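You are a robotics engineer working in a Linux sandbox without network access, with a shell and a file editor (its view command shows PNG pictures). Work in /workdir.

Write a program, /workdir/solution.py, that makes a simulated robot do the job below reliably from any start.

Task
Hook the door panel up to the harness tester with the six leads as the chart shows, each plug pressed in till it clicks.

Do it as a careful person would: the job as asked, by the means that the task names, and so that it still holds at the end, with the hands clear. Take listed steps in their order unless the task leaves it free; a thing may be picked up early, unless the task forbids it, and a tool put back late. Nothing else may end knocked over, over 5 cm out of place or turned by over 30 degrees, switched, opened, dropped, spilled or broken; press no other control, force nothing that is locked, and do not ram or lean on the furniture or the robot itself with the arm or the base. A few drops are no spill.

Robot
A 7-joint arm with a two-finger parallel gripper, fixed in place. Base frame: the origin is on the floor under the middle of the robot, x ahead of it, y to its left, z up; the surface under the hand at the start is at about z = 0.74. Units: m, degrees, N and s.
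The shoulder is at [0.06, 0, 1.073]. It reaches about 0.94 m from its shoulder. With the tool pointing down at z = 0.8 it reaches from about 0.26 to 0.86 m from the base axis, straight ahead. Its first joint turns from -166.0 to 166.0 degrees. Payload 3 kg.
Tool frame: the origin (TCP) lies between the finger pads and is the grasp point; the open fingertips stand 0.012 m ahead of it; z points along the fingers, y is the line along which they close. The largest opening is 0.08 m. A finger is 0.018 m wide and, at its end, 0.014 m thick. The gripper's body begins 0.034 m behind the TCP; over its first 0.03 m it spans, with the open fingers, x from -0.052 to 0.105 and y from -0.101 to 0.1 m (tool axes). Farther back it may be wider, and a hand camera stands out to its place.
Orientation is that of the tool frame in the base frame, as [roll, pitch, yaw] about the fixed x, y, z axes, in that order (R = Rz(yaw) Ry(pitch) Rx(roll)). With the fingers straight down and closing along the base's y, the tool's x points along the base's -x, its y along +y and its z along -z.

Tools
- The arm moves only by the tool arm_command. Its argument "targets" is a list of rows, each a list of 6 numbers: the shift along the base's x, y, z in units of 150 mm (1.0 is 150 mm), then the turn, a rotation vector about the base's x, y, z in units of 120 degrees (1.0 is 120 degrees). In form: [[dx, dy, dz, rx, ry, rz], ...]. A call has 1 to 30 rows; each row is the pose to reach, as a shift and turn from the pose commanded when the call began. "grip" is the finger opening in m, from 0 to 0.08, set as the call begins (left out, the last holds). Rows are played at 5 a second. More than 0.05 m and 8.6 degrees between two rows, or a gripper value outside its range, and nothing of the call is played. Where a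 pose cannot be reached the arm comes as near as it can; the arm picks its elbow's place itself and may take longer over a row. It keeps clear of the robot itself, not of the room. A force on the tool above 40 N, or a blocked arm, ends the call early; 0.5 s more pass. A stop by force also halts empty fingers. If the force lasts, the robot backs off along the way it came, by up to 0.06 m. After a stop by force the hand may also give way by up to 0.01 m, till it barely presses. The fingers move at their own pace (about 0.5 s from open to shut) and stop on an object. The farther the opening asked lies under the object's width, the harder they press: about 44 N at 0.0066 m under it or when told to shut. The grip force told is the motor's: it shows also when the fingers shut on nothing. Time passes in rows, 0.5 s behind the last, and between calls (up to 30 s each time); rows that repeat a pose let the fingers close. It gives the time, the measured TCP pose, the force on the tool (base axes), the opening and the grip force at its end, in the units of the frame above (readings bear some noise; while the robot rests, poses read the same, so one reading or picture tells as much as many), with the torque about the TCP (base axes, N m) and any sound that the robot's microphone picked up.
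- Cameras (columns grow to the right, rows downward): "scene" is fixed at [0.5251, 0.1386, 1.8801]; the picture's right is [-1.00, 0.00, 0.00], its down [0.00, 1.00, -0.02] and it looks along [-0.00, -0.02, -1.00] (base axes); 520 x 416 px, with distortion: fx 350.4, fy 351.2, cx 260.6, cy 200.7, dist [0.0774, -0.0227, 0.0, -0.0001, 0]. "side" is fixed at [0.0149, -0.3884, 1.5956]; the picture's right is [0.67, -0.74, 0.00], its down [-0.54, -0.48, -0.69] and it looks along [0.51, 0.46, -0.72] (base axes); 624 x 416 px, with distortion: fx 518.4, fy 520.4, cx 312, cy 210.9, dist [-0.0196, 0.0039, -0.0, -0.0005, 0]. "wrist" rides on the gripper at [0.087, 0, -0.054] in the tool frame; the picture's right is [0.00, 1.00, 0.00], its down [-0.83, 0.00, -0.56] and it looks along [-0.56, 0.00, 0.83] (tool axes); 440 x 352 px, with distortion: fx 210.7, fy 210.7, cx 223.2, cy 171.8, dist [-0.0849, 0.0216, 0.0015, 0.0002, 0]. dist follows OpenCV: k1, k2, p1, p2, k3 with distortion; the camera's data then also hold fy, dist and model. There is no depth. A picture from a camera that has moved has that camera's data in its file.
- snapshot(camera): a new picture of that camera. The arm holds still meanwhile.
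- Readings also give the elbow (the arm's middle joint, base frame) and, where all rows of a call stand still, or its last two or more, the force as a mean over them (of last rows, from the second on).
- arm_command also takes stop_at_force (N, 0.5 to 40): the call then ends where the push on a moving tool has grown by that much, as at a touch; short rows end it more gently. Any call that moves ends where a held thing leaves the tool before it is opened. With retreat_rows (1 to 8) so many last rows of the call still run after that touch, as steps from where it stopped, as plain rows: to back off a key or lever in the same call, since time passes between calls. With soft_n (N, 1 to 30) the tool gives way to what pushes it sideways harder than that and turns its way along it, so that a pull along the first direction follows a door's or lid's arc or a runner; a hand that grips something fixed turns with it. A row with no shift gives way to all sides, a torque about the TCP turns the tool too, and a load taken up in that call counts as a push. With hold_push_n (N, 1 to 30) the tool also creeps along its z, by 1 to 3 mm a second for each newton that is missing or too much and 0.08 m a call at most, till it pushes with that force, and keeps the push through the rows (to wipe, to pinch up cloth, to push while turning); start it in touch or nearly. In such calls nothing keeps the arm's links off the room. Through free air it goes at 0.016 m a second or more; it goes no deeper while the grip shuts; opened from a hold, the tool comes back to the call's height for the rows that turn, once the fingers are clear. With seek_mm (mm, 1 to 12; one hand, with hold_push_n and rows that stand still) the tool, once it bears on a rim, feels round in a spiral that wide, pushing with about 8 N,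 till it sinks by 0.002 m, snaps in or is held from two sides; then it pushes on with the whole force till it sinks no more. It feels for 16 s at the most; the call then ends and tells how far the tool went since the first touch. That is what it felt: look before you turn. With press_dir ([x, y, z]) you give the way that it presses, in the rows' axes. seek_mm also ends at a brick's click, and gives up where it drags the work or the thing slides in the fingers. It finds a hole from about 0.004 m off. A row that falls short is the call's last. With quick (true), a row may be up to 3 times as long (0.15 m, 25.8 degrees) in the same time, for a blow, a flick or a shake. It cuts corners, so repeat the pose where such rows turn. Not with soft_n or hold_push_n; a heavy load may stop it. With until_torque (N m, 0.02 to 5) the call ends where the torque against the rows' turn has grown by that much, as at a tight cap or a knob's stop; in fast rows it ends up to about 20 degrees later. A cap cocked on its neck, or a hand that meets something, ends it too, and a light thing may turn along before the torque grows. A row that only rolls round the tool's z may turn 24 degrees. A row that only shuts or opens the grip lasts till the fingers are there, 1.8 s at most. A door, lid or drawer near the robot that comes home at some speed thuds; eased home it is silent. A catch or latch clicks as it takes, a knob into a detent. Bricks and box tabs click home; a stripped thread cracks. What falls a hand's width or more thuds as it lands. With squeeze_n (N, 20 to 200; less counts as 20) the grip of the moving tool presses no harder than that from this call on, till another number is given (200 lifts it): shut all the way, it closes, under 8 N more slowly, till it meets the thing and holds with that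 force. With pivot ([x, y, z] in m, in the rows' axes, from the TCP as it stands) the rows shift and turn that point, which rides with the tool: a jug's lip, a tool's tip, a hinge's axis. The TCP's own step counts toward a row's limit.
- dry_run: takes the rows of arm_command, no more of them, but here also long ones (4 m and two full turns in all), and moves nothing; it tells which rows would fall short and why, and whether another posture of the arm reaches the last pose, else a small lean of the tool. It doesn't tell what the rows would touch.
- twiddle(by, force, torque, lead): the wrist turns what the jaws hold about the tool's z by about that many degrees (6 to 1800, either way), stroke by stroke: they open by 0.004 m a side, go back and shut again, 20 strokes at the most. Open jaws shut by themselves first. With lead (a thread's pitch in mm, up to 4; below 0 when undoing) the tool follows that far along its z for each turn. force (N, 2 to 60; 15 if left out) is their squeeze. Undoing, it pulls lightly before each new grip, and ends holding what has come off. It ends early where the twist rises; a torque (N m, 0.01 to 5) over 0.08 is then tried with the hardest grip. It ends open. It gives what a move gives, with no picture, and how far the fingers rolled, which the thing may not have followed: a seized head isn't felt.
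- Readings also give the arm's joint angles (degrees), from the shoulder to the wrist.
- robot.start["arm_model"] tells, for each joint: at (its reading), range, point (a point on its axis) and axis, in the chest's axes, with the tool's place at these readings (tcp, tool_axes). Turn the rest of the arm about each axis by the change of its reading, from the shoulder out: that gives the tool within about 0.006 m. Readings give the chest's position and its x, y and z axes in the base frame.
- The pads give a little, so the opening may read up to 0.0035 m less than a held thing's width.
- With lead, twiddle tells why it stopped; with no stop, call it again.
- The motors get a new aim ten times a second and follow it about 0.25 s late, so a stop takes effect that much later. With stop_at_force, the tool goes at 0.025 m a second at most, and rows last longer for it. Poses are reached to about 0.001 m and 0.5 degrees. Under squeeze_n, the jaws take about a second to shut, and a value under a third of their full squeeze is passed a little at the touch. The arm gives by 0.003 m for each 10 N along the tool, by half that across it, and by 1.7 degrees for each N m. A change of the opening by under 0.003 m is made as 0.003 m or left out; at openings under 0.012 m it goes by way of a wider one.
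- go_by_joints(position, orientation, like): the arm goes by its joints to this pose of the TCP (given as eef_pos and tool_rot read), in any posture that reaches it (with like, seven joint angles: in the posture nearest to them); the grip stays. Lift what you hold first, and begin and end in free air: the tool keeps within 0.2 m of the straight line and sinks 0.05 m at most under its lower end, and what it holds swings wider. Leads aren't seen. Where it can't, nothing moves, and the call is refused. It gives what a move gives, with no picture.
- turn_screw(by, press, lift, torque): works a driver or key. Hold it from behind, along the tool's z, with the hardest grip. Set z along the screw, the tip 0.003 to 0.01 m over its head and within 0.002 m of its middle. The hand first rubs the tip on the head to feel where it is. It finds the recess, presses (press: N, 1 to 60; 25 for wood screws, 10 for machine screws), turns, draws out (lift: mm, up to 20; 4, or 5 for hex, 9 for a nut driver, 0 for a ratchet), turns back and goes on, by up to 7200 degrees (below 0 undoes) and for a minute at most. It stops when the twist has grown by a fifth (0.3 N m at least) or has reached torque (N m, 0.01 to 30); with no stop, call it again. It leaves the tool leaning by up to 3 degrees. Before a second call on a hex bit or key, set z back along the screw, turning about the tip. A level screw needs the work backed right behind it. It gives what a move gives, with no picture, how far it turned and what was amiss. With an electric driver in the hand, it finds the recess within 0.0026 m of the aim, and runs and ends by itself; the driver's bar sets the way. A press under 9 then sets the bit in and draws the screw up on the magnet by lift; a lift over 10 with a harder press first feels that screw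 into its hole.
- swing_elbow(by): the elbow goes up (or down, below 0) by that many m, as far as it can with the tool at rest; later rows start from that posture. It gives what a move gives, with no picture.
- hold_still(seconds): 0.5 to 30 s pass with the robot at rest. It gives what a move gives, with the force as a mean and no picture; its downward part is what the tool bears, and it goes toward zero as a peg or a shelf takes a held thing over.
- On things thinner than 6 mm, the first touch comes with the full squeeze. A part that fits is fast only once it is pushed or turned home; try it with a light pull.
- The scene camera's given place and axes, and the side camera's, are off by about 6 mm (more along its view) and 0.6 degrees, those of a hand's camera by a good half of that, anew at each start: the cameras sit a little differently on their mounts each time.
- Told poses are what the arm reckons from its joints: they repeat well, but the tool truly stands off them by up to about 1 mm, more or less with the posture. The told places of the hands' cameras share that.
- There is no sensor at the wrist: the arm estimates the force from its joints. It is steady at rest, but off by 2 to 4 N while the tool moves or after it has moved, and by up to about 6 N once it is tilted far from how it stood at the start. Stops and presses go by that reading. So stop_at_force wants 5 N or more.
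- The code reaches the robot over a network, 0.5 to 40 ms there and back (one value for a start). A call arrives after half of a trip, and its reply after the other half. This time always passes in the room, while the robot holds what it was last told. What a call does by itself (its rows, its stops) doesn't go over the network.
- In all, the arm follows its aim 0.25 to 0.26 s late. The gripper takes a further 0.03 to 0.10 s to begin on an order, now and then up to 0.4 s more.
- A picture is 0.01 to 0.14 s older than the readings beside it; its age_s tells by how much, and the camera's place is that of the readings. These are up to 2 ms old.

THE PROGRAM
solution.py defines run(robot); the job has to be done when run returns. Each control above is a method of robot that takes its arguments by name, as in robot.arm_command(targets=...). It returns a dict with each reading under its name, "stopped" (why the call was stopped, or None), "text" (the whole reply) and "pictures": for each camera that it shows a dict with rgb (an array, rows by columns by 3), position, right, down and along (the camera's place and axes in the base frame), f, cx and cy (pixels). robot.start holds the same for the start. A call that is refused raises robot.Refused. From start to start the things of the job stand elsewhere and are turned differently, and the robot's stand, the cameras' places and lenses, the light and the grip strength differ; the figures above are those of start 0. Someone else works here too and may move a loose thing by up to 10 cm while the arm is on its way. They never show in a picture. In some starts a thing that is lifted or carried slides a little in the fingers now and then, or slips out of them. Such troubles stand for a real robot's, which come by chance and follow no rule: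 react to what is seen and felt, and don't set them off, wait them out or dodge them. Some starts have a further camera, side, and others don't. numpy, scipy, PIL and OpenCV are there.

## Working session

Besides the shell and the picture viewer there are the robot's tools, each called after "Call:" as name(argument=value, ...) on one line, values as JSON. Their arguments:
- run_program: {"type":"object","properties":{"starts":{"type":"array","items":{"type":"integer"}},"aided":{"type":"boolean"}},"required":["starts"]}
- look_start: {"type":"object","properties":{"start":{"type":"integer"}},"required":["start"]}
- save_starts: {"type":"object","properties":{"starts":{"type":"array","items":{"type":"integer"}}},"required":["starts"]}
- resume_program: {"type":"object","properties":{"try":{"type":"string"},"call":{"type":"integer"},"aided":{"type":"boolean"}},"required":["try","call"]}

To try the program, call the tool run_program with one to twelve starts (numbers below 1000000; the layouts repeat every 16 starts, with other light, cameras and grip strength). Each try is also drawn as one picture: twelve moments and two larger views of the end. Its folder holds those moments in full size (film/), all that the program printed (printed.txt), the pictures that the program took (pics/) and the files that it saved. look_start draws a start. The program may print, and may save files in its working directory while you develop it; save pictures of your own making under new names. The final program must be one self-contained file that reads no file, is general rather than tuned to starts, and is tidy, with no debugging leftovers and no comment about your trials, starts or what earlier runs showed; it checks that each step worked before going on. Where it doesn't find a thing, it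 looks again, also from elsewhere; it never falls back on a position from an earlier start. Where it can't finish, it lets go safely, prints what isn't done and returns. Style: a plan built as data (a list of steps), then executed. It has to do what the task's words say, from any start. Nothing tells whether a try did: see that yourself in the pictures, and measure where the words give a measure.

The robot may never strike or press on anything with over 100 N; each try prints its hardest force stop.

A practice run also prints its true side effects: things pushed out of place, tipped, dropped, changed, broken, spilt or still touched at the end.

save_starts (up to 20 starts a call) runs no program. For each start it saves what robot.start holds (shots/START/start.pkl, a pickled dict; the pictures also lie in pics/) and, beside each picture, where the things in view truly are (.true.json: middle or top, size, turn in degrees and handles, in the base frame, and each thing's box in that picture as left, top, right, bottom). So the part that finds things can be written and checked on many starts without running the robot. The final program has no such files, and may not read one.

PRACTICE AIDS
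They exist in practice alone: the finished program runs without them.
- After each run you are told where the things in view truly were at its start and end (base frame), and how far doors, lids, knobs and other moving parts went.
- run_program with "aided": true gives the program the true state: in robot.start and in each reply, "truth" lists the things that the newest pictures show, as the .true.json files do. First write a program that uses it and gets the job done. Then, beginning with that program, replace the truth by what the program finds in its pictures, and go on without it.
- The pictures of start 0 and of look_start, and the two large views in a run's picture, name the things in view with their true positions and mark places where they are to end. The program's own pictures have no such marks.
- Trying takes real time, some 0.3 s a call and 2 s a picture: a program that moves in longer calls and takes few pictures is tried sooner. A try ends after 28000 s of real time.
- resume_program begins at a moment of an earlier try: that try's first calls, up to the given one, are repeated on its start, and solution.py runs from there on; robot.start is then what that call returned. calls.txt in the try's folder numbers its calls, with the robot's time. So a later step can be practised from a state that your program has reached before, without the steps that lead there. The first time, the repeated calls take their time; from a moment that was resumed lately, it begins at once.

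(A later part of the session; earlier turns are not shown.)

```bash
cd /workdir; cat src/g_job.py
```

```text
# ---------------------------------------------------------------- the job

CRUISE_Z = TABLE_Z + 0.26           # the tool passes over the plugged leads at this height
SNAG_Z = TABLE_Z + 0.19             # below this the hand can be caught in them
HANG_Z = TABLE_Z + CABLE + 0.05     # a lead hangs clear of the table from this height
HANG_OFF = 0.05                     # and this far behind the held plug
UPRIGHT = 4.0                       # a plug is stood up to this angle from the fingers' line
SLANT = 30.0                        # and can be plugged in up to this one
LIGHT_GRIP, FIRM_GRIP = 20, 200
LIGHT_PUSH, FIRM_PUSH = 12, 28
FINGERTIP = 0.0127                  # ahead of the tool's origin
SKIM = 0.0012                       # the plug's nose passes this far over a box
FLUSH = 0.0007                      # a plug that stands higher than this may have a cable under it
PROUD = 0.0013                      # one that stands higher than this is not right home
LATCHED = 0.0042                    # and one that stands higher than this has come out of its catch
ENTRIES = 4                         # how often a plug is put in to get it flush


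def cheapest(options, extra):
    """The best of some (cost, thing), where extra(thing) is a further cost that is slow to find."""
    best = (np.inf, None)
    for cost, thing in sorted(options, key=lambda option: option[0]):
        if cost >= best[0]:
            break
        best = min(best, (cost + extra(thing), thing), key=lambda option: option[0])
    return best[1]


def backed(pose, by):
    """A tool pose drawn back along its fingers."""
    return pose @ frame(Z * -by)


def is_plug(opening):
    return THICK - 0.002 < opening < WIDE + 0.0012


class Job:
    """The robot's actions, and what it has learnt about the bench."""

    def __init__(self, robot):
        self.robot, self.arm = robot, Arm(robot)
        self.bench = self.balance = self.wiring = None
        self.lead = self.hold = None                            # the colour in work, and its plug in the fingers
        self.last_seen = {}                                     # colour -> where a loose plug lay
        self.views = []                                         # the newest pair of views
        self.attempt = 0                                        # how often the present step has failed
        self.tried = []                                         # the grasps tried on a plug as it lies now
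        self.entries = collections.Counter()                    # how often a plug has been brought to a socket
        self.unsure = set()                                     # the sockets where one may be standing loose

    # ------------------------------------------------------------ moving and looking

    def move(self, *goals, **options):
        """A move through free air."""
        why = self.arm.go(*goals, **options)
        if why:
            raise Trouble(f"the arm stopped: {why}")
        if np.linalg.norm(self.arm.position - goals[-1][:3, 3]) > 0.006:
            raise Trouble("the arm fell short")

    def travel(self, goal, **options):
        """Up, across and down to the goal with an empty hand."""
        start = self.arm.pose
        floor = max(start[2, 3], goal[2, 3])
        for z in (floor, max(floor, CRUISE_Z), max(floor, CRUISE_Z + 0.1)):
            above = self.arm.across(start, goal, z, 0.035)
            if not self.bench or all(self.bench.is_free(pose, 0.015) for pose in above[1:]):
                break
        self.move(*above, goal, goal, **options)

    def park(self):
        """Take the hand high above the bench, with the arm in its plain posture."""
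        azimuth = heading(self.bench.top[:3, 3] if self.bench else self.arm.position)
        home = hand(turn(Z, azimuth) @ (0.56, 0, TABLE_Z + 0.41), azimuth)
        try:
            self.travel(home)
        except Trouble:
            if self.arm.state["stopped"] or not self.arm.twisted:
                raise
        if self.arm.twisted:
            self.arm.untwist(home)

    def snap(self):
        """A picture from the hand; it also keeps the boxes' places up to date."""
        picture = self.arm.snap()
        for box in self.bench.boxes:
            follow(picture, box)
        return picture

    def view(self):
        view = View(self.snap(), self.balance)
        self.bench.mask(view)
        pose, half = self.arm.pose, self.arm.opening / 2
        view.blank(apply(pose, block((-0.03, -0.1, -0.05), (0.027, 0.1, -0.033))), [view.open])
        for side in (-1, 1):
            finger = taper(-0.034, (0.012, 0.014), 0.013, (0.010, 0.008)) + Y * (half + 0.0075)
            finger[0::2, 1] += 0.006
            view.blank(apply(pose, finger * (1, side, 1)), [view.open])
        return view

    def look_at(self, target, distance, turned=0, tilt=15):
        """Two views of a place on the table, from points well apart."""
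        options = []
        for facing, less, further in itertools.product((0, -40, 40, 80, -80), range(0, tilt + 16, 15),
                                                       (0, 0.04, 0.08, 0.14)):
            centre = self.arm.viewpoint(target, distance + further, heading(target) + facing, tilt - less)
            pair = [shifted(centre, centre[:3, 1] * side * 0.3 * distance) for side in (-1, 1)]
            options.append((abs(facing - turned) / 80 + less / 40 + further * 12, pair))

        def extra(pair):
            free = all(self.bench.is_free(pose, 0.02) for pose in pair)
            return sum(map(self.arm.strain, pair)) if free else np.inf

        pair = cheapest(options, extra)
        if pair is None:
            raise Trouble("there is no place to look from")
        self.views = []
        for pose in sorted(pair, key=lambda pose: np.linalg.norm(pose[:3, 3] - self.arm.position)):
            self.travel(pose, grip=0.08)
            self.views.append(self.view())
        self.bench.note_litter(self.views)

    # ------------------------------------------------------------ getting to know the bench

    def rough_boxes(self):
        """Find both boxes: where the fixed cameras show a row of sockets, else all round."""
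        places = [(box.place[:3], box.away) for data in self.robot.start["pictures"].values()
                  for score, box, _ in socket_rows(Picture(data), "tester")[:2] if score > 0.7]
        places = places[:2] + [(apply(frame(Z * TABLE_Z, turn(Z, a)), X * 0.58), a) for a in (0, 40, -40, 75, -75)]
        for place, away in places[self.attempt:]:
            self.travel(self.arm.viewpoint(place, 0.36, away, 15), grip=0.08)
            picture = self.arm.snap()
            boxes = find_boxes(picture)
            if boxes:
                return picture, boxes
        raise Trouble("the tester and the panel were not found")

    def survey(self):
        """Measure the boxes, the hand camera's mounting and the chart's place; read the chart."""
        overview, (tester, panel) = self.rough_boxes()
        gap, pictures = (tester.place[:3] + panel.place[:3]) / 2, [overview]
        for along, facing, tilt in ((0, 165, 12), (-0.03, 80, 0), (0, 0, 0), (0.03, -65, 22)):
            self.travel(self.arm.viewpoint(gap + tester.pose[:3, 0] * along, 0.21, tester.away + facing, tilt))
            pictures.append(self.arm.snap())
        self.travel(self.arm.viewpoint(apply(panel.pose, Y * -0.03), 0.2, panel.away, 20))
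        labels = self.arm.snap()
        pictures.append(labels)
        self.arm.correction = adjust(pictures, (tester, panel))
        for box in (tester, panel):
            prints = np.ma.masked_invalid([top_print(picture, box) for picture in pictures])
            box.face = np.float32(np.ma.median(prints, 0).filled(0))
        paper = labels.sample(labels.rgb, plane_points(panel.pose, np.arange(-0.16, 0.16, 0.001),
                                                       np.arange(-0.04, -0.027, 0.001))).reshape(-1, 3)
        white = paper[paper.sum(1) > np.percentile(paper.sum(1), 70)].mean(0)
        self.balance = white.mean() / white
        for along in (0, -0.1, 0.1):
            self.travel(self.arm.viewpoint(apply(tester.pose, (along, 0.23, 0.1)), 0.34, tester.away, -25))
            try:
                sheet = self.arm.snap()
                chart = find_chart(sheet, tester)
                self.wiring = read_chart(sheet, chart, labels, panel)
                self.bench = Bench(tester, panel, chart)
                return
            except Trouble as trouble:
                print(f"{trouble}; looking from elsewhere")
        raise Trouble("the chart could not be read")

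    def loose_plugs(self, colour, around, reach):
        """The unplugged plugs of this colour in the newest views."""
        seated = [box.sockets[index] + Z * LONG / 2 for box, index in self.bench.sockets_of(colour)]
        plugs = [pose for _, pose in find_plugs(self.views, colour, around, reach)
                 if all(np.linalg.norm(pose[:3, 3] - place) > 0.025 for place in seated)][:2 - len(seated)]
        if plugs:
            self.last_seen[colour] = np.mean([pose[:3, 3] for pose in plugs
                                              if np.linalg.norm((pose - plugs[0])[:3, 3]) < 0.12], 0)
        return plugs

    def scan_table(self):
        """Note where the leads lie."""
        for side in (1, -1):
            place = apply(self.bench.top, (0.3 * side, 0.07, 0))
            self.look_at(place, 0.36)
            for colour, _, _ in self.wiring:
                if colour not in self.last_seen:
                    self.loose_plugs(colour, place, 0.27)

    def locate(self):
        """Look for the lead's loose plugs: where they were, then all over the table."""
        places = [apply(self.bench.top, (x, y, 0)) for x, y in
                  ((-0.3, 0.07), (0.3, 0.07), (0, 0.03), (-0.45, 0), (0.45, 0), (-0.25, 0.2), (0.25, 0.2))]
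        if self.lead in self.last_seen:
            places.sort(key=lambda place: np.linalg.norm(place - self.last_seen[self.lead]))
            places.insert(0, None)
        turned = (0, 40, -40, 80)[self.attempt % 4]
        for place in places:
            try:
                if place is not None:
                    self.look_at(place, 0.36, turned)
                    if not self.loose_plugs(self.lead, place, 0.27):
                        continue
                for _ in range(2):
                    place = self.last_seen[self.lead]
                    self.look_at(place, 0.23, turned)
                    plugs = self.loose_plugs(self.lead, place, 0.15)
                    if not plugs or np.linalg.norm(self.last_seen[self.lead] - place) < 0.06:
                        break
                if plugs:
                    return plugs
            except Trouble as trouble:
                print(f"{trouble}; looking from elsewhere")
        self.last_seen.pop(self.lead, None)
        raise Trouble(f"no loose {self.lead} plug was found")

    # ------------------------------------------------------------ picking a plug up

    def set_on(self, pose, opening, floor, clutter):
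        """A grasp raised until the fingers clear the floor, and its cost by what lies there or failed there."""
        fingers = apply(pose, finger_points(opening))
        rise = max(floor - fingers[:, 2].min(), 0)
        pose, fingers = shifted(pose, Z * rise), fingers + Z * rise
        low = fingers[fingers[:, 2] < floor + 0.014][None]
        crowd = np.min([picture.sample(mask, low) for picture, mask in clutter], 0).sum() if low.size else 0
        again = sum(np.exp(-np.linalg.norm((pose - other)[:3, 3]) / 0.02 - np.linalg.norm((pose - other)[:3, :3]))
                    for other in self.tried)
        return pose, crowd / 8 + rise * 60 + 1.5 * again

    def awkwardness(self, pose, opening):
        """The cost of coming down to a grasp, by the room and the strain; infinite where it cannot be done."""
        room = min(self.bench.room(backed(pose, by), opening) for by in (0.003, 0.05))
        if room < 0.003:
            return np.inf
        return max(0.01 - room, 0) * 50 + max(self.arm.strain(pose), self.arm.strain(backed(pose, 0.05)))

    def grasps(self, plug, narrow_cost):
        """Ways to take a plug, as (cost, (tool pose, hold, opening, plug))."""
        clutter = [(view.picture, view.clutter()) for view in self.views]
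        floor = self.bench.floor(plug[:3, 3]) + 0.0012
        for wide, flip, angle, roll, skew in itertools.product(
                (True, False), (0, 180), range(-90, 91, 10), (0, -12, 12, -22, 22, -34, 34), (0, -14, 14)):
            hold = Hold((0.002 * np.sign(angle), 0, 0.004) + turn(Y, angle)[:, 2] * 0.003, angle, wide)
            pose = (plug @ frame(rotation=turn(Z, flip + roll)) @ inverse(hold.pose)
                    @ frame(rotation=turn(Z, skew)))
            lean = angle_between(pose[:3, 2], -Z)
            if lean > 42:
                continue
            opening = hold.width + 0.009 + 0.0002 * abs(roll) + 0.0004 * abs(skew)
            rise = floor - apply(pose, finger_points(opening))[:, 2].min()
            noseward = np.clip(rise - 0.005 + 0.00025 * abs(roll), 0, 0.006)    # a shallow grip slides back
            pose, cost = self.set_on(shifted(pose, plug[:3, 2] * noseward), opening, floor, clutter)
            hold.middle = apply(inverse(pose), plug[:3, 3]) * (1, 0, 1)
            cost += (max(abs(angle) - 15, 0) / 50 + (abs(roll) / 20) ** 2 + abs(skew) / 14 + lean / 150
                     + 1.2 * (angle < 0) + narrow_cost * (not wide) + 250 * max(hold.middle[2] - 0.0135, 0))
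            if hold.middle[2] < 0.0175:
                yield cost, (pose, hold, opening, plug)

    def best_grasp(self, plugs, box, index):
        """The best way to take one of the plugs for this socket, or None where the hand has no room."""
        narrow = self.insertion(Hold((-0.005, 0, 0.012), UPRIGHT + 6, False), box, index, box.place[:3])
        options = [option for plug in plugs for option in self.grasps(plug, 4.0 * (narrow is None))]
        return cheapest(options, lambda grasp: self.awkwardness(grasp[0], grasp[2]))

    def come_round(self, pose, hold, opening):
        """Bring the open fingers round a plug: from above or, if something lies beside it, along its length."""
        above = backed(pose, 0.025)
        self.move(above)
        if self.arm.touch(pose):
            return
        for way in np.array((-0.03, 0.03)) * hold.side:
            aside = unit(pose[:3, 0] * (1, 1, 0)) * way
            if self.awkwardness(shifted(pose, aside), opening) < np.inf:
                self.move(backed(self.arm.pose, 0.015), shifted(above, aside), step=0.015)
                if self.arm.touch(shifted(pose, aside)) and self.arm.touch(pose):
                    return
        raise Trouble("something was in the way")

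    def pick(self, grasp, plugs):
        pose, hold, opening, plug = grasp
        self.tried.append(pose)
        for x, y, _ in apply(inverse(pose), [other[:3, 3] for other in plugs]):
< truncated lines 283-499 >
...elf.release()
        if self.arm.position[2] < SNAG_Z:
            self.arm.touch(backed(self.arm.pose, 0.035), force=8)
        self.climb_out()

    def recover(self):
        """Get the hand empty and clear after a step that failed, and see whether the boxes have stayed put."""
        if self.arm.slipped:
            self.arm.play([self.arm.pose] * 5)
        self.arm.ease()
        if self.hold and self.arm.opening > 0.0008:
            try:
                self.climb_out()
                self.put_down()
            except Trouble as trouble:
                print(f"while putting the lead down: {trouble}")
        if self.hold and self.tried:
            self.last_seen[self.lead], self.tried = np.r_[self.arm.position[:2], TABLE_Z], []
        self.let_go()
        if self.arm.twisted:
            self.park()
        if self.bench:
            self.look_at(self.bench.middle, 0.3)

    # ------------------------------------------------------------ plugging in

    def insertion(self, hold, box, index, toward):
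        """The tool pose with the plug's tip at the socket's mouth, or None where there is no room."""
        options, near = [], np.linalg.norm(self.arm.position - box.sockets[index]) < 0.11
        for facing in box.away + np.array((0, 180) if hold.wide else (90, -90)):
            pose = hand(box.sockets[index], facing, -hold.angle) @ frame(-hold.tip)
            if abs(hold.angle) < SLANT and self.bench.room(shifted(pose, -Z * 0.005), hold.width + 0.002) > 0:
                tail = turn(Z, facing)[:, 0] * hold.side
                swing = abs(self.arm.parts(pose)[1] - self.arm.parts(self.arm.pose)[1])
                options.append((swing / (30 if near else 250) - 0.3 * tail @ unit(toward - pose[:3, 3]), pose))
        return cheapest(options, self.entanglement)

    def entanglement(self, pose):
        """The cost of a pose at a socket: the arm's strain, and more if the camera is among plugged leads."""
        camera = (pose @ self.arm.told_mount)[:3, 3]
        among = any(np.linalg.norm((box.sockets[index] - camera)[:2]) < 0.06 for box, index in self.bench.seated)
        return self.arm.strain(pose) + 1.0 * among

    def fetch(self, box, index):
        """Take a loose plug of the lead and stand it up for this socket."""
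        plugs = self.locate()
        grasp = None if self.tried and self.attempt % 3 == 2 else self.best_grasp(plugs, box, index)
        if grasp is None:
            self.pinch(plugs[0])
            raise Trouble("the plug has to be laid elsewhere first")
        self.pick(grasp, plugs)
        for enough in (SLANT - 10, SLANT - 3, SLANT - 3):
            if abs(self.hold.angle) > enough:
                self.stand_up()

    def bring(self, box, index):
        """Bring the held plug over the socket; where the lead's other end is loose, it is laid aside on the way."""
        toward = self.slack_side(box, index)
        pose = self.insertion(self.hold, box, index, toward)
        if pose is None or self.hold.overlap < 5:
            raise Trouble("held like this, the plug cannot go into its socket")
        if self.bench.sockets_of(self.lead):
            self.carry(shifted(pose, Z * 0.045), CRUISE_Z - 0.02)
        else:
            self.last_seen[self.lead] = toward
            self.lay_tail(toward + unit(toward - box.sockets[index]) * (0.02, 0.02, 0), shifted(pose, Z * 0.045))

    def slack_side(self, box, index):
        """Where the lead runs to from this socket: its plugged end, or a resting place for its loose one."""
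        anchor = self.bench.anchor(self.lead)
        return self.bench.tail_place(box, index, [self.lead])[1] if anchor is None else anchor

    def aim(self, box, index):
        """From above the socket: the tool pose at its mouth, and the side on which a cable lies across it, if any."""
        for _ in range(3):
            picture = self.measure()
            pose = self.insertion(self.hold, box, index, self.slack_side(box, index))
            if pose is None:
                raise Trouble("the plug has turned in the fingers")
            if np.linalg.norm((pose - self.arm.pose)[:2, 3]) < 0.015:
                offset = socket_offset(picture, box, index)
                return shifted(pose, offset), cable_side(picture, box.sockets[index] + offset)
            self.carry(shifted(pose, Z * 0.045), self.arm.position[2] + 0.04)
        raise Trouble("the socket or the plug does not stay put")

    def sweep(self, box, pose, cable, swept):
        """Draw the held plug's nose across the socket at this pose, another way than before: over the edge
        that faces the other box, so that a cable drops off it, or else well back. Returns the way taken."""
        edge, options = min(DEPTH[box.name], key=abs), []
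        for over, angle in itertools.product((True, False), (0, 35, -35)):
            way = turn(Z, angle + 180 * (over != (edge > 0))) @ box.pose[:3, 1]
            reach = (abs(edge) + 0.006) / np.cos(np.radians(angle))
            stops = [(-0.02, SKIM), (reach, SKIM)] + over * [(reach, -0.008), (reach + 0.011, -0.012)]
            cost = 1.5 * sum(max(way @ other, 0) for other in swept) - 0.5 * way @ cable - over
            options.append((cost, (way, [shifted(pose, way * along + Z * up) for along, up in stops])))

        def extra(option):
            poses = option[1]
            poses = self.arm.line(poses[0], poses[1], 0.015) + poses
            return 0 if all(self.bench.room(pose, self.hold.width) > 0.002 for pose in poses) else np.inf

        best = cheapest(options, extra)
        if best is None:
            return cable
        way, poses = best
        self.move(shifted(poses[0], Z * 0.034), shifted(poses[0], Z * 0.019), step=0.015)
        self.arm.touch(*poses)
        self.arm.touch(shifted(self.arm.pose, Z * (pose[2, 3] + 0.03 - self.arm.position[2])))
        self.move(shifted(pose, Z * 0.045), shifted(pose, Z * 0.045), step=0.02)
        return way

    def clear(self, box, index):
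        """From above the socket: sweep off any cable that is seen across it; returns as `aim` does."""
        (pose, cable), swept = self.aim(box, index), []
        while cable is not None and len(swept) < 3:
            swept.append(self.sweep(box, pose, cable, swept))
            pose, cable = self.aim(box, index)
        return pose, cable

    def enter(self, box, index):
        """From above the socket: feel for the hole and press the plug in, gently if it is held by its edge.
        Where a cable may be in the way, the plug comes in from the side, from another one each time."""
        firm, earlier = self.hold.overlap > 35, self.entries[box, index]
        self.arm.play([self.arm.pose] * 2, grip=0.0, squeeze_n=FIRM_GRIP if firm else LIGHT_GRIP)
        self.entries[box, index] += 1
        for tries in range(earlier, earlier + 3):
            pose, cable = self.clear(box, index)
            if tries:
                cable = turn(Z, 110 * (tries - 1)) @ (box.pose[:3, 1] if cable is None else -cable)
            start = shifted(pose, Z * SKIM - (0 if cable is None else cable * 0.016))
            self.move(shifted(start, Z * 0.034), shifted(start, Z * 0.019), step=0.015)
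            self.unsure.add((box, index))
            self.arm.clicked = False
            self.arm.touch(start)
            if cable is not None:
                self.arm.touch(shifted(pose, Z * SKIM))
            self.arm.press(FIRM_PUSH if firm else LIGHT_PUSH, seek_mm=4)
            tip = apply(self.arm.pose, self.hold.tip) - box.sockets[index]
            if self.arm.clicked or -0.016 < tip[2] < -0.0035 and np.linalg.norm(tip[:2]) < 0.0035:
                return
            self.arm.ease()
            self.arm.go(shifted(self.arm.pose, Z * 0.015), step=0.01)
            self.move(shifted(pose, Z * 0.045), step=0.015)
        raise Trouble("the plug did not go into its socket")

    def over(self, box, index, height):
        """The upright tool pose nearest the present one that is square to a socket, its fingertips this high."""
        facing = box.away + 90 * np.round((self.arm.parts(self.arm.pose)[1] - box.away) / 90)
        return hand(box.sockets[index] + Z * (height + FINGERTIP), facing)

    def see_rise(self, box, index):
        """How high the plug between the open fingers is seen to stand on its socket, or None if it does not show."""
        picture, seat = self.snap(), self.over(box, index, LONG / 2 - FINGERTIP)
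        wide = abs(seat[:3, 1] @ box.pose[:3, 0]) > 0.7
        match, rise = fit_rise(picture, shifted(seat, socket_offset(picture, box, index)), self.lead, self.balance, wide)
        return rise if match > 0.17 else None

    def feel_rise(self, box, index):
        """Come down lightly on the shoulders of a plug in this socket; how high it stands, or None for no plug."""
        for _ in range(3):
            if self.arm.touch(self.over(box, index, LONG - 0.008), step=0.001, force=5):
                return None
            if not self.arm.slipped:
                break
        return self.arm.position[2] - self.over(box, index, LONG)[2, 3]

    def thumb(self, box, index):
        """Press ever harder on the shoulders of a plug that stands in this socket, until it has clicked.
        Returns how high it stands then, or None for no plug."""
        self.move(self.over(box, index, LONG + 0.013), step=0.01)
        self.arm.play([self.arm.pose] * 2, grip=0.0095)
        rise = self.feel_rise(box, index)
        for further in (0, 0.003, 0.004, 0.005):
            if rise is None or self.arm.clicked and rise < LATCHED or further and rise < PROUD:
                break
            self.arm.press(FIRM_PUSH, rows=8)
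            if further and not self.arm.clicked:
                self.arm.go(*[shifted(self.arm.pose, Z * -further)] * 4, step=0.001)
            self.arm.ease()
            self.arm.go(shifted(self.arm.pose, Z * 0.004))
            rise = self.feel_rise(box, index)
        self.arm.go(shifted(self.arm.pose, Z * 0.004))
        self.release()
        return rise

    def seat(self, box, index):
        """From above the socket: get the held plug in and let go of it; returns as `thumb` does."""
        self.enter(box, index)
        self.release()
        rise = self.see_rise(box, index) if self.arm.clicked else None
        return self.thumb(box, index) if rise is None or rise > FLUSH else rise

    def revisit(self, box, index):
        """Come over a socket with an empty hand and press on the plug there; returns as `thumb` does."""
        self.look_at(box.sockets[index], 0.3)
        pose = cheapest([(0, hand(box.sockets[index] + Z * 0.06, box.away + turned)) for turned in (0, 180)],
                        self.entanglement)
        if pose is None:
            raise Trouble("the socket is out of reach")
        self.travel(pose, grip=0.03)
        return self.thumb(box, index)

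    def draw_out(self, box, index):
        """Take hold of the plug that stands in this socket and lift it out."""
        hold, pops = Hold((-0.002, 0, 0.009), UPRIGHT + 6, True), self.arm.pops
        pose = self.insertion(hold, box, index, self.slack_side(box, index))
        if pose is None or not self.arm.touch(shifted(pose, Z * 0.015), shifted(pose, Z * -0.007)):
            raise Trouble("something was in the way")
        self.arm.play([self.arm.pose], grip=0.0, squeeze_n=FIRM_GRIP)
        self.hold = hold
        self.bench.seated.pop((box, index), None)
        self.move(shifted(pose, Z * 0.01), shifted(pose, Z * 0.045), step=0.005)
        self.arm.pops = pops

    def is_home(self, box, index, rise):
        """Whether a plug that stands this high is in. The oftener it has been put in, the less flush it need be."""
        entries = self.entries[box, index]
        if entries >= ENTRIES and self.arm.clicked:
            return rise < LATCHED
        return rise < (FLUSH if entries < 2 else PROUD)

    def settle(self, box, index, rise):
        """Put a plug that stands this high in again until it is right home, and take the hand away."""
        for _ in range(ENTRIES - 1):
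            if rise is not None and not self.is_home(box, index, rise):
                self.draw_out(box, index)
                rise = self.seat(box, index)
        if rise is None or not self.is_home(box, index, rise):
            raise Trouble("the plug has not gone home")
        self.bench.seated[box, index] = self.lead
        self.bench.litter.pop(self.lead, None)
        self.let_go()

    def lay_anew(self, box, index):
        """Lift the lead by its plug in this socket, so as to lay its loose end in the open, and plug it in again."""
        self.arm.clicked, self.tried = True, []
        if self.revisit(box, index) is None:
            self.note_loose(box, index)
            raise Trouble("the lead is no longer plugged in")
        self.draw_out(box, index)
        low = self.arm.pose
        if self.arm.touch(self.arm.at_height(low, HANG_Z), force=8):
            self.bring(box, index)
        else:
            self.move(low)
        self.settle(box, index, self.seat(box, index))

    def plug_in(self, colour, box, index):
        """Get a plug of this lead into the socket, pressed right home with nothing caught under it."""
        self.lead, rise = colour, None
        self.arm.clicked &= self.attempt > 0
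        if self.arm.twisted:
            self.park()
        if (box, index) in self.unsure:
            rise = self.revisit(box, index)
        if rise is None:
            self.unsure.discard((box, index))
            self.let_go()
            if self.bench.sockets_of(colour) and (colour not in self.last_seen or self.attempt == 5):
                self.lay_anew(*self.bench.sockets_of(colour)[0])
            self.fetch(box, index)
            self.bring(box, index)
            rise = self.seat(box, index)
        self.settle(box, index, rise)

    def inspect(self):
        """Look over the sockets, and feel them if more plugs were heard to come out than are seen missing."""
        for side in (-1, 1):
            self.look_at(self.bench.middle + self.bench.top[:3, 0] * 0.08 * side, 0.27)
            for box, index in list(self.bench.seated):
                if SOCKET_X[index] * side > 0 and is_empty(self.views, self.bench.seated[box, index], box.sockets[index]):
                    self.note_loose(box, index)
        if self.arm.pops > 0:
            for box, index in list(self.bench.seated):
                self.arm.clicked = False
                rise = self.revisit(box, index)
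                self.let_go()
                if rise is None or rise > PROUD and not self.arm.clicked and self.entries[box, index] < ENTRIES:
                    self.note_loose(box, index)
        self.arm.pops = 0

    def note_loose(self, box, index):
        colour = self.bench.seated.pop((box, index))
        print(f"the {colour} plug has come out of {box.name} socket {index + 1}")
        self.last_seen[colour] = box.sockets[index]
        self.arm.pops -= 1
```

```bash
cd /workdir; sed -n 280,502p src/g_job.py
```

```text
        pose, hold, opening, plug = grasp
        self.tried.append(pose)
        for x, y, _ in apply(inverse(pose), [other[:3, 3] for other in plugs]):
            if abs(x) < 0.025 and 0.02 < abs(y) < opening / 2 + 0.025:
                pose = pose @ frame(Y * -np.copysign(0.002, y))
        self.travel(backed(pose, 0.05), grip=opening)
        score, seen = PlugFit([self.view()], self.lead).near(plug)
        if score < 0.3 or np.linalg.norm((seen - plug)[:3, 3]) > 0.007:
            raise Trouble("the plug is no longer where it lay")
        self.come_round(seen @ inverse(plug) @ pose, hold, opening)
        self.arm.play([self.arm.pose], grip=0.0, squeeze_n=LIGHT_GRIP)
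        width = self.arm.opening
        if not THICK - 0.002 < width < np.hypot(THICK, WIDE) + 0.001:
            raise Trouble(f"the fingers closed to {width:.4f} m, which is no plug")
        self.hold = Hold(hold.middle, hold.angle, width > (THICK + WIDE) / 2 - 0.0003)
        self.move(shifted(self.arm.pose, Z * 0.06), step=0.02)
        self.hold.wide = self.arm.opening > (THICK + WIDE) / 2 - 0.0003
        self.measure(beyond=10)

    def pinch(self, plug):
        """Take the lead by its cable, close to a plug that the hand cannot get at."""
        centre, views, opening, options = plug[:3, 3], self.views, 0.022, []
        self.look_at(centre, 0.23, tilt=45)
        clutter = [(view.picture, view.clutter()) for view in views]
        for point, direction in cable_runs(views + self.views, self.lead, centre, 0.13):
            apart = np.linalg.norm(point - centre)
            for flip, tilt in itertools.product((0, 180), (0, 20, -20, 35, -35) if 0.035 < apart < 0.12 else ()):
                pose, cost = self.set_on(backed(hand(point, direction + flip, tilt), 0.006), opening,
                                         self.bench.floor(point) + 0.0005, clutter)
                options.append((cost + apart * 15 + abs(tilt) / 50 + 3 * max(plug[:3, 2] @ unit(point - centre), 0), pose))
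        pose = cheapest(options, lambda pose: self.awkwardness(pose, opening))
        if pose is None:
            raise Trouble("the hand has no room to take the lead")
        self.tried.append(pose)
        self.travel(backed(pose, 0.05), grip=opening)
        self.move(backed(pose, 0.025))
        self.arm.touch(pose)
        self.arm.play([self.arm.pose], grip=0.0, squeeze_n=LIGHT_GRIP)
        if not 0.0008 < self.arm.opening < 0.009:
            raise Trouble("the fingers missed the cable")
        ahead = np.copysign(np.linalg.norm(centre - pose[:3, 3]), apply(inverse(pose), centre)[0])
        self.hold = Hold((ahead, 0, 0.004), np.copysign(90, ahead), True)
        self.move(shifted(self.arm.pose, Z * 0.06), step=0.02)

    def measure(self, beyond=0):
        """See how the plug sits in the fingers, heeding turns beyond so many degrees; returns the picture."""
        if not is_plug(self.arm.opening):
            raise Trouble(f"the fingers stand at {self.arm.opening:.4f} m: the plug is askew or has slipped out")
        picture = self.snap()
        match, seen = fit_hold(picture, self.arm.pose, self.lead, self.balance, self.hold)
        change = max(abs(seen.angle - self.hold.angle), np.linalg.norm(seen.middle - self.hold.middle) / 0.0005)
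        if match > 0.26 and self.hold.angle > -40 and change > beyond:
            self.hold = seen
        return picture

    # ------------------------------------------------------------ standing a plug up

    def walls(self):
        """Top edges to lever a plug's nose against, as (point, outward direction, cost of being near the sockets)."""
        for box, y, cost in ((self.bench.tester, 0.065, 0), (self.bench.tester, 0.03, 0.4), (self.bench.tester, 0.0, 0.7),
                             (self.bench.panel, -0.035, 0.7)):
            for side in (-1, 1):
                yield apply(box.pose, (side * BOX_END, y, 0)), box.pose[:3, 0] * side, cost

    def levering(self, edge, outward, lean, skew):
        """Tool poses that swing the held plug into line by leaning its nose on a wall, and the new hold."""
        hold, sign = self.hold, self.hold.side
        axis = hold.pose[:3, 2]
        lever = (hold.tip - Z * 0.003) @ axis + 0.005
        pivot = hold.tip - axis * lever
        outward = turn(Z, skew) @ outward
        half, across = (0.0035, 0.005) if hold.wide else (0.005, 0.0035)
        edge = edge + outward * across * abs(np.tan(np.radians(skew)))
        lean = min(lean, abs(hold.angle) - UPRIGHT)
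        slants = np.linspace(abs(hold.angle) - lean, UPRIGHT, int((abs(hold.angle) - lean - UPRIGHT) / 4) + 2)
        stages = [(slant, lean) for slant in slants] + [(UPRIGHT, a) for a in np.linspace(lean, 0, int(lean / 4) + 2)]
        poses = []
        for slant, tilt in stages:
            sin, cos = np.sin(np.radians(slant)), np.cos(np.radians(slant))
            depth = np.interp(slant, (UPRIGHT, 60), (0.008, 0.015))
            place = edge + outward * (lever * sin + half * cos) + Z * (lever * cos - depth)
            poses.append(hand(place, heading(outward * sign), -sign * tilt) @ frame(-pivot))
        after = Hold(pivot + turn(Y, sign * UPRIGHT)[:, 2] * (lever - TIP), sign * UPRIGHT, hold.wide, sign)
        return [shifted(poses[0], outward * 0.006)] + poses, after, outward

    def stand_up(self):
        """Turn the held plug until it points along the fingers."""
        anchor, options = self.bench.anchor(self.lead), []
        for (edge, outward, cost), lean, skew in itertools.product(self.walls(), (24, 16, 8, 0), (0, -25, 25)):
            if anchor is None or np.linalg.norm(edge - anchor) < CABLE - 0.085:
                cost += np.linalg.norm(edge - self.arm.position) * 5 + (24 - lean) / 40 + abs(skew) / 50
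                options.append((cost + 3 * (outward @ self.bench.outward(self.arm.position) < 0),
                                self.levering(edge, outward, lean, skew)))

        def extra(option):
            poses = option[0]
            if min(self.bench.room(pose, self.hold.width) for pose in poses[::3] + poses[-1:]) < 0.003:
                return np.inf
            return max(self.arm.strain(poses[0]), self.arm.strain(poses[-1]))

        best = cheapest(options, extra)
        if best is None:
            raise Trouble("there is no wall to stand the plug up against")
        poses, after, outward = best
        self.carry(shifted(poses[0], Z * 0.03 + outward * 0.008), TABLE_Z + 0.15)
        if not self.arm.touch(poses[0]):
            raise Trouble("something was in the way")
        self.move(*poses[1:], squeeze_n=LIGHT_GRIP)
        self.hold = after
        self.move(shifted(self.arm.pose, outward * 0.004), shifted(self.arm.pose, outward * 0.008 + Z * 0.012))
        self.climb_out()
        self.measure()

    # ------------------------------------------------------------ carrying a lead

    @property
    def leash(self):
        """How far the hand may take a lead from its plugged end."""
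        return CABLE - 0.085 - abs(self.hold.middle[0])

    def ceiling(self, position):
        """How high the hand may take the held lead at this place."""
        anchor = self.bench.anchor(self.lead)
        if anchor is None:
            return np.inf
        return anchor[2] + np.sqrt(max(self.leash ** 2 - np.linalg.norm((position - anchor)[:2]) ** 2, 0))

    def carry(self, goal, z, **options):
        """Take the held plug over to a goal at about this height, as far as its lead allows."""
        start = self.arm.pose
        for z in (max(z, goal[2, 3]), max(CRUISE_Z, goal[2, 3])):
            across = self.arm.across(start, goal, z, 0.025)
            if min(self.bench.room(pose, WIDE) for pose in across) > 0.01:
                break
        for pose in across:
            pose[2, 3] = min(z, max(self.ceiling(pose[:3, 3]), min(start[2, 3], goal[2, 3])))
        self.move(*across, goal, step=0.03, **options)

    def lay_tail(self, place, goal):
        """Lift a free lead clear, lay its hanging end at a place, and come down to the goal."""
        start = self.arm.pose
        over = frame(place + unit(goal[:3, 0] * (1, 1, 0)) * HANG_OFF * self.hold.side, goal[:3, :3])
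        z = HANG_Z + 0.17 * (np.linalg.norm((start - over)[:2, 3]) > 0.25)
        self.move(self.arm.at_height(start, HANG_Z), *self.arm.across(start, over, z, 0.027), step=0.03)
        way = goal[:3, 3] - over[:3, 3]
        level = unit(way * (1, 1, 0))
        arc = [shifted(over, radius * (level * np.cos(a) + Z * np.sin(a)))
               for a, radius in zip(np.linspace(np.pi / 2, np.arctan2(way[2], way @ level), 12),
                                    np.linspace(CABLE - 0.06, np.linalg.norm(way), 12))]
        self.move(*(self.arm.at_height(pose, pose[2, 3]) for pose in arc), goal, step=0.025)

    def put_down(self):
        """Lay the held plug on a clear part of the table, away from where it lay."""
        sockets, shunned = self.bench.sockets_of(self.lead), self.tried[-1][:3, 3] * (1, 1, 0) + Z * TABLE_Z
        if sockets:
            anchor, place = self.bench.anchor(self.lead), self.bench.tail_place(*sockets[0], [self.lead], shunned)[1]
            nose = heading(place - anchor)
        else:
            place = self.bench.lead_place(self.arm.position, [self.lead], shunned)[1]
            nose = heading(-self.bench.outward(place))
        topple, options = not self.hold.wide and abs(self.hold.angle) < SLANT, []
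        for swing, lean in itertools.product(range(-135, 181, 45), (30, 15, 0)):
            tilt = np.clip(90 - abs(self.hold.angle), 0, lean) * self.hold.side
            facing, cost = nose + swing + 180 * (self.hold.side > 0), abs(swing) / 90 - abs(tilt) / 60
            if topple:
                facing, tilt, cost = nose + swing, -self.hold.angle, abs(abs(swing) - 90) / 30
            pose = hand(place + Z * (0.05 + 0.011 * topple), facing, tilt) @ frame(-self.hold.middle)
            taut = max(np.linalg.norm((pose[:3, 3] - anchor)[:2]) - self.leash, 0) if sockets else 0
            options.append((cost + 100 * taut, pose))
        goal = cheapest(options, lambda pose: self.awkwardness(shifted(pose, Z * -0.035), 0.03))
        if goal is None:
            goal = hand(place + Z * 0.06, heading(place))
        if sockets:
            self.carry(goal, CRUISE_Z, stop_at_force=10)
        else:
            self.lay_tail(place + self.bench.outward(place) * 0.14, goal)
        self.last_seen[self.lead], self.tried = place, []
        self.arm.touch(shifted(goal, Z * -0.035))
        if topple:
            self.release()
            way = self.arm.pose[:3, 1] * -np.sign(self.arm.pose[:3, 1] @ turn(Z, nose)[:, 0])
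            self.arm.touch(shifted(self.arm.pose, way * 0.025))

    def release(self):
        """Open the fingers a little."""
        if self.arm.opening < WIDE + 0.003 or self.hold:
            self.arm.play([self.arm.pose], grip=max(self.arm.opening, THICK) + 0.012)
        self.hold = None

    def shed(self, facing):
        """Give a loop that has caught the camera some slack, and turn the hand about the camera to this facing."""
        camera = self.arm.told_mount[:3, 3]
        x, y, _ = apply(inverse(self.bench.top) @ self.arm.pose, camera)
        inward = np.array((np.clip(x, -0.08, 0.08) - x, 0.05 - y, 0))
        place = apply(self.bench.top, (x, y, 0.185) + inward * 0.05 / max(np.linalg.norm(inward), 0.05))
        azimuth, now, _ = self.arm.parts(self.arm.pose)
        poses = (hand(place, step) @ frame(-camera)
                 for step in np.linspace(now, np.clip(facing, azimuth - 120, azimuth + 210), 20))
        self.arm.touch(self.arm.pose, *itertools.takewhile(lambda pose: self.bench.room(pose, WIDE) > 0, poses))

    def climb_out(self):
        """Raise the hand upright out of the plugged leads, shedding any loop that it catches."""
        def is_out(force):
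            z = min(SNAG_Z, self.ceiling(self.arm.position)) if self.hold else CRUISE_Z
            if self.arm.position[2] < z - 0.01:
                upright = hand(self.arm.position, self.arm.parts(self.arm.pose)[1])
                self.arm.touch(self.arm.at_height(upright, z), force=force)
            return self.arm.position[2] > z - 0.01

        facing = self.arm.parts(self.arm.pose)[1]
        for swing in (100, -100, 170, -170):
            if is_out(8) or not self.bench:
                return
            self.shed(facing + swing)
        if not is_out(8 if self.hold else 25):
            raise Trouble("the hand is caught in the leads")

    def let_go(self):
        """Open the fingers and raise the hand."""
        self.release()
        if self.arm.position[2] < SNAG_Z:
            self.arm.touch(backed(self.arm.pose, 0.035), force=8)
        self.climb_out()
```

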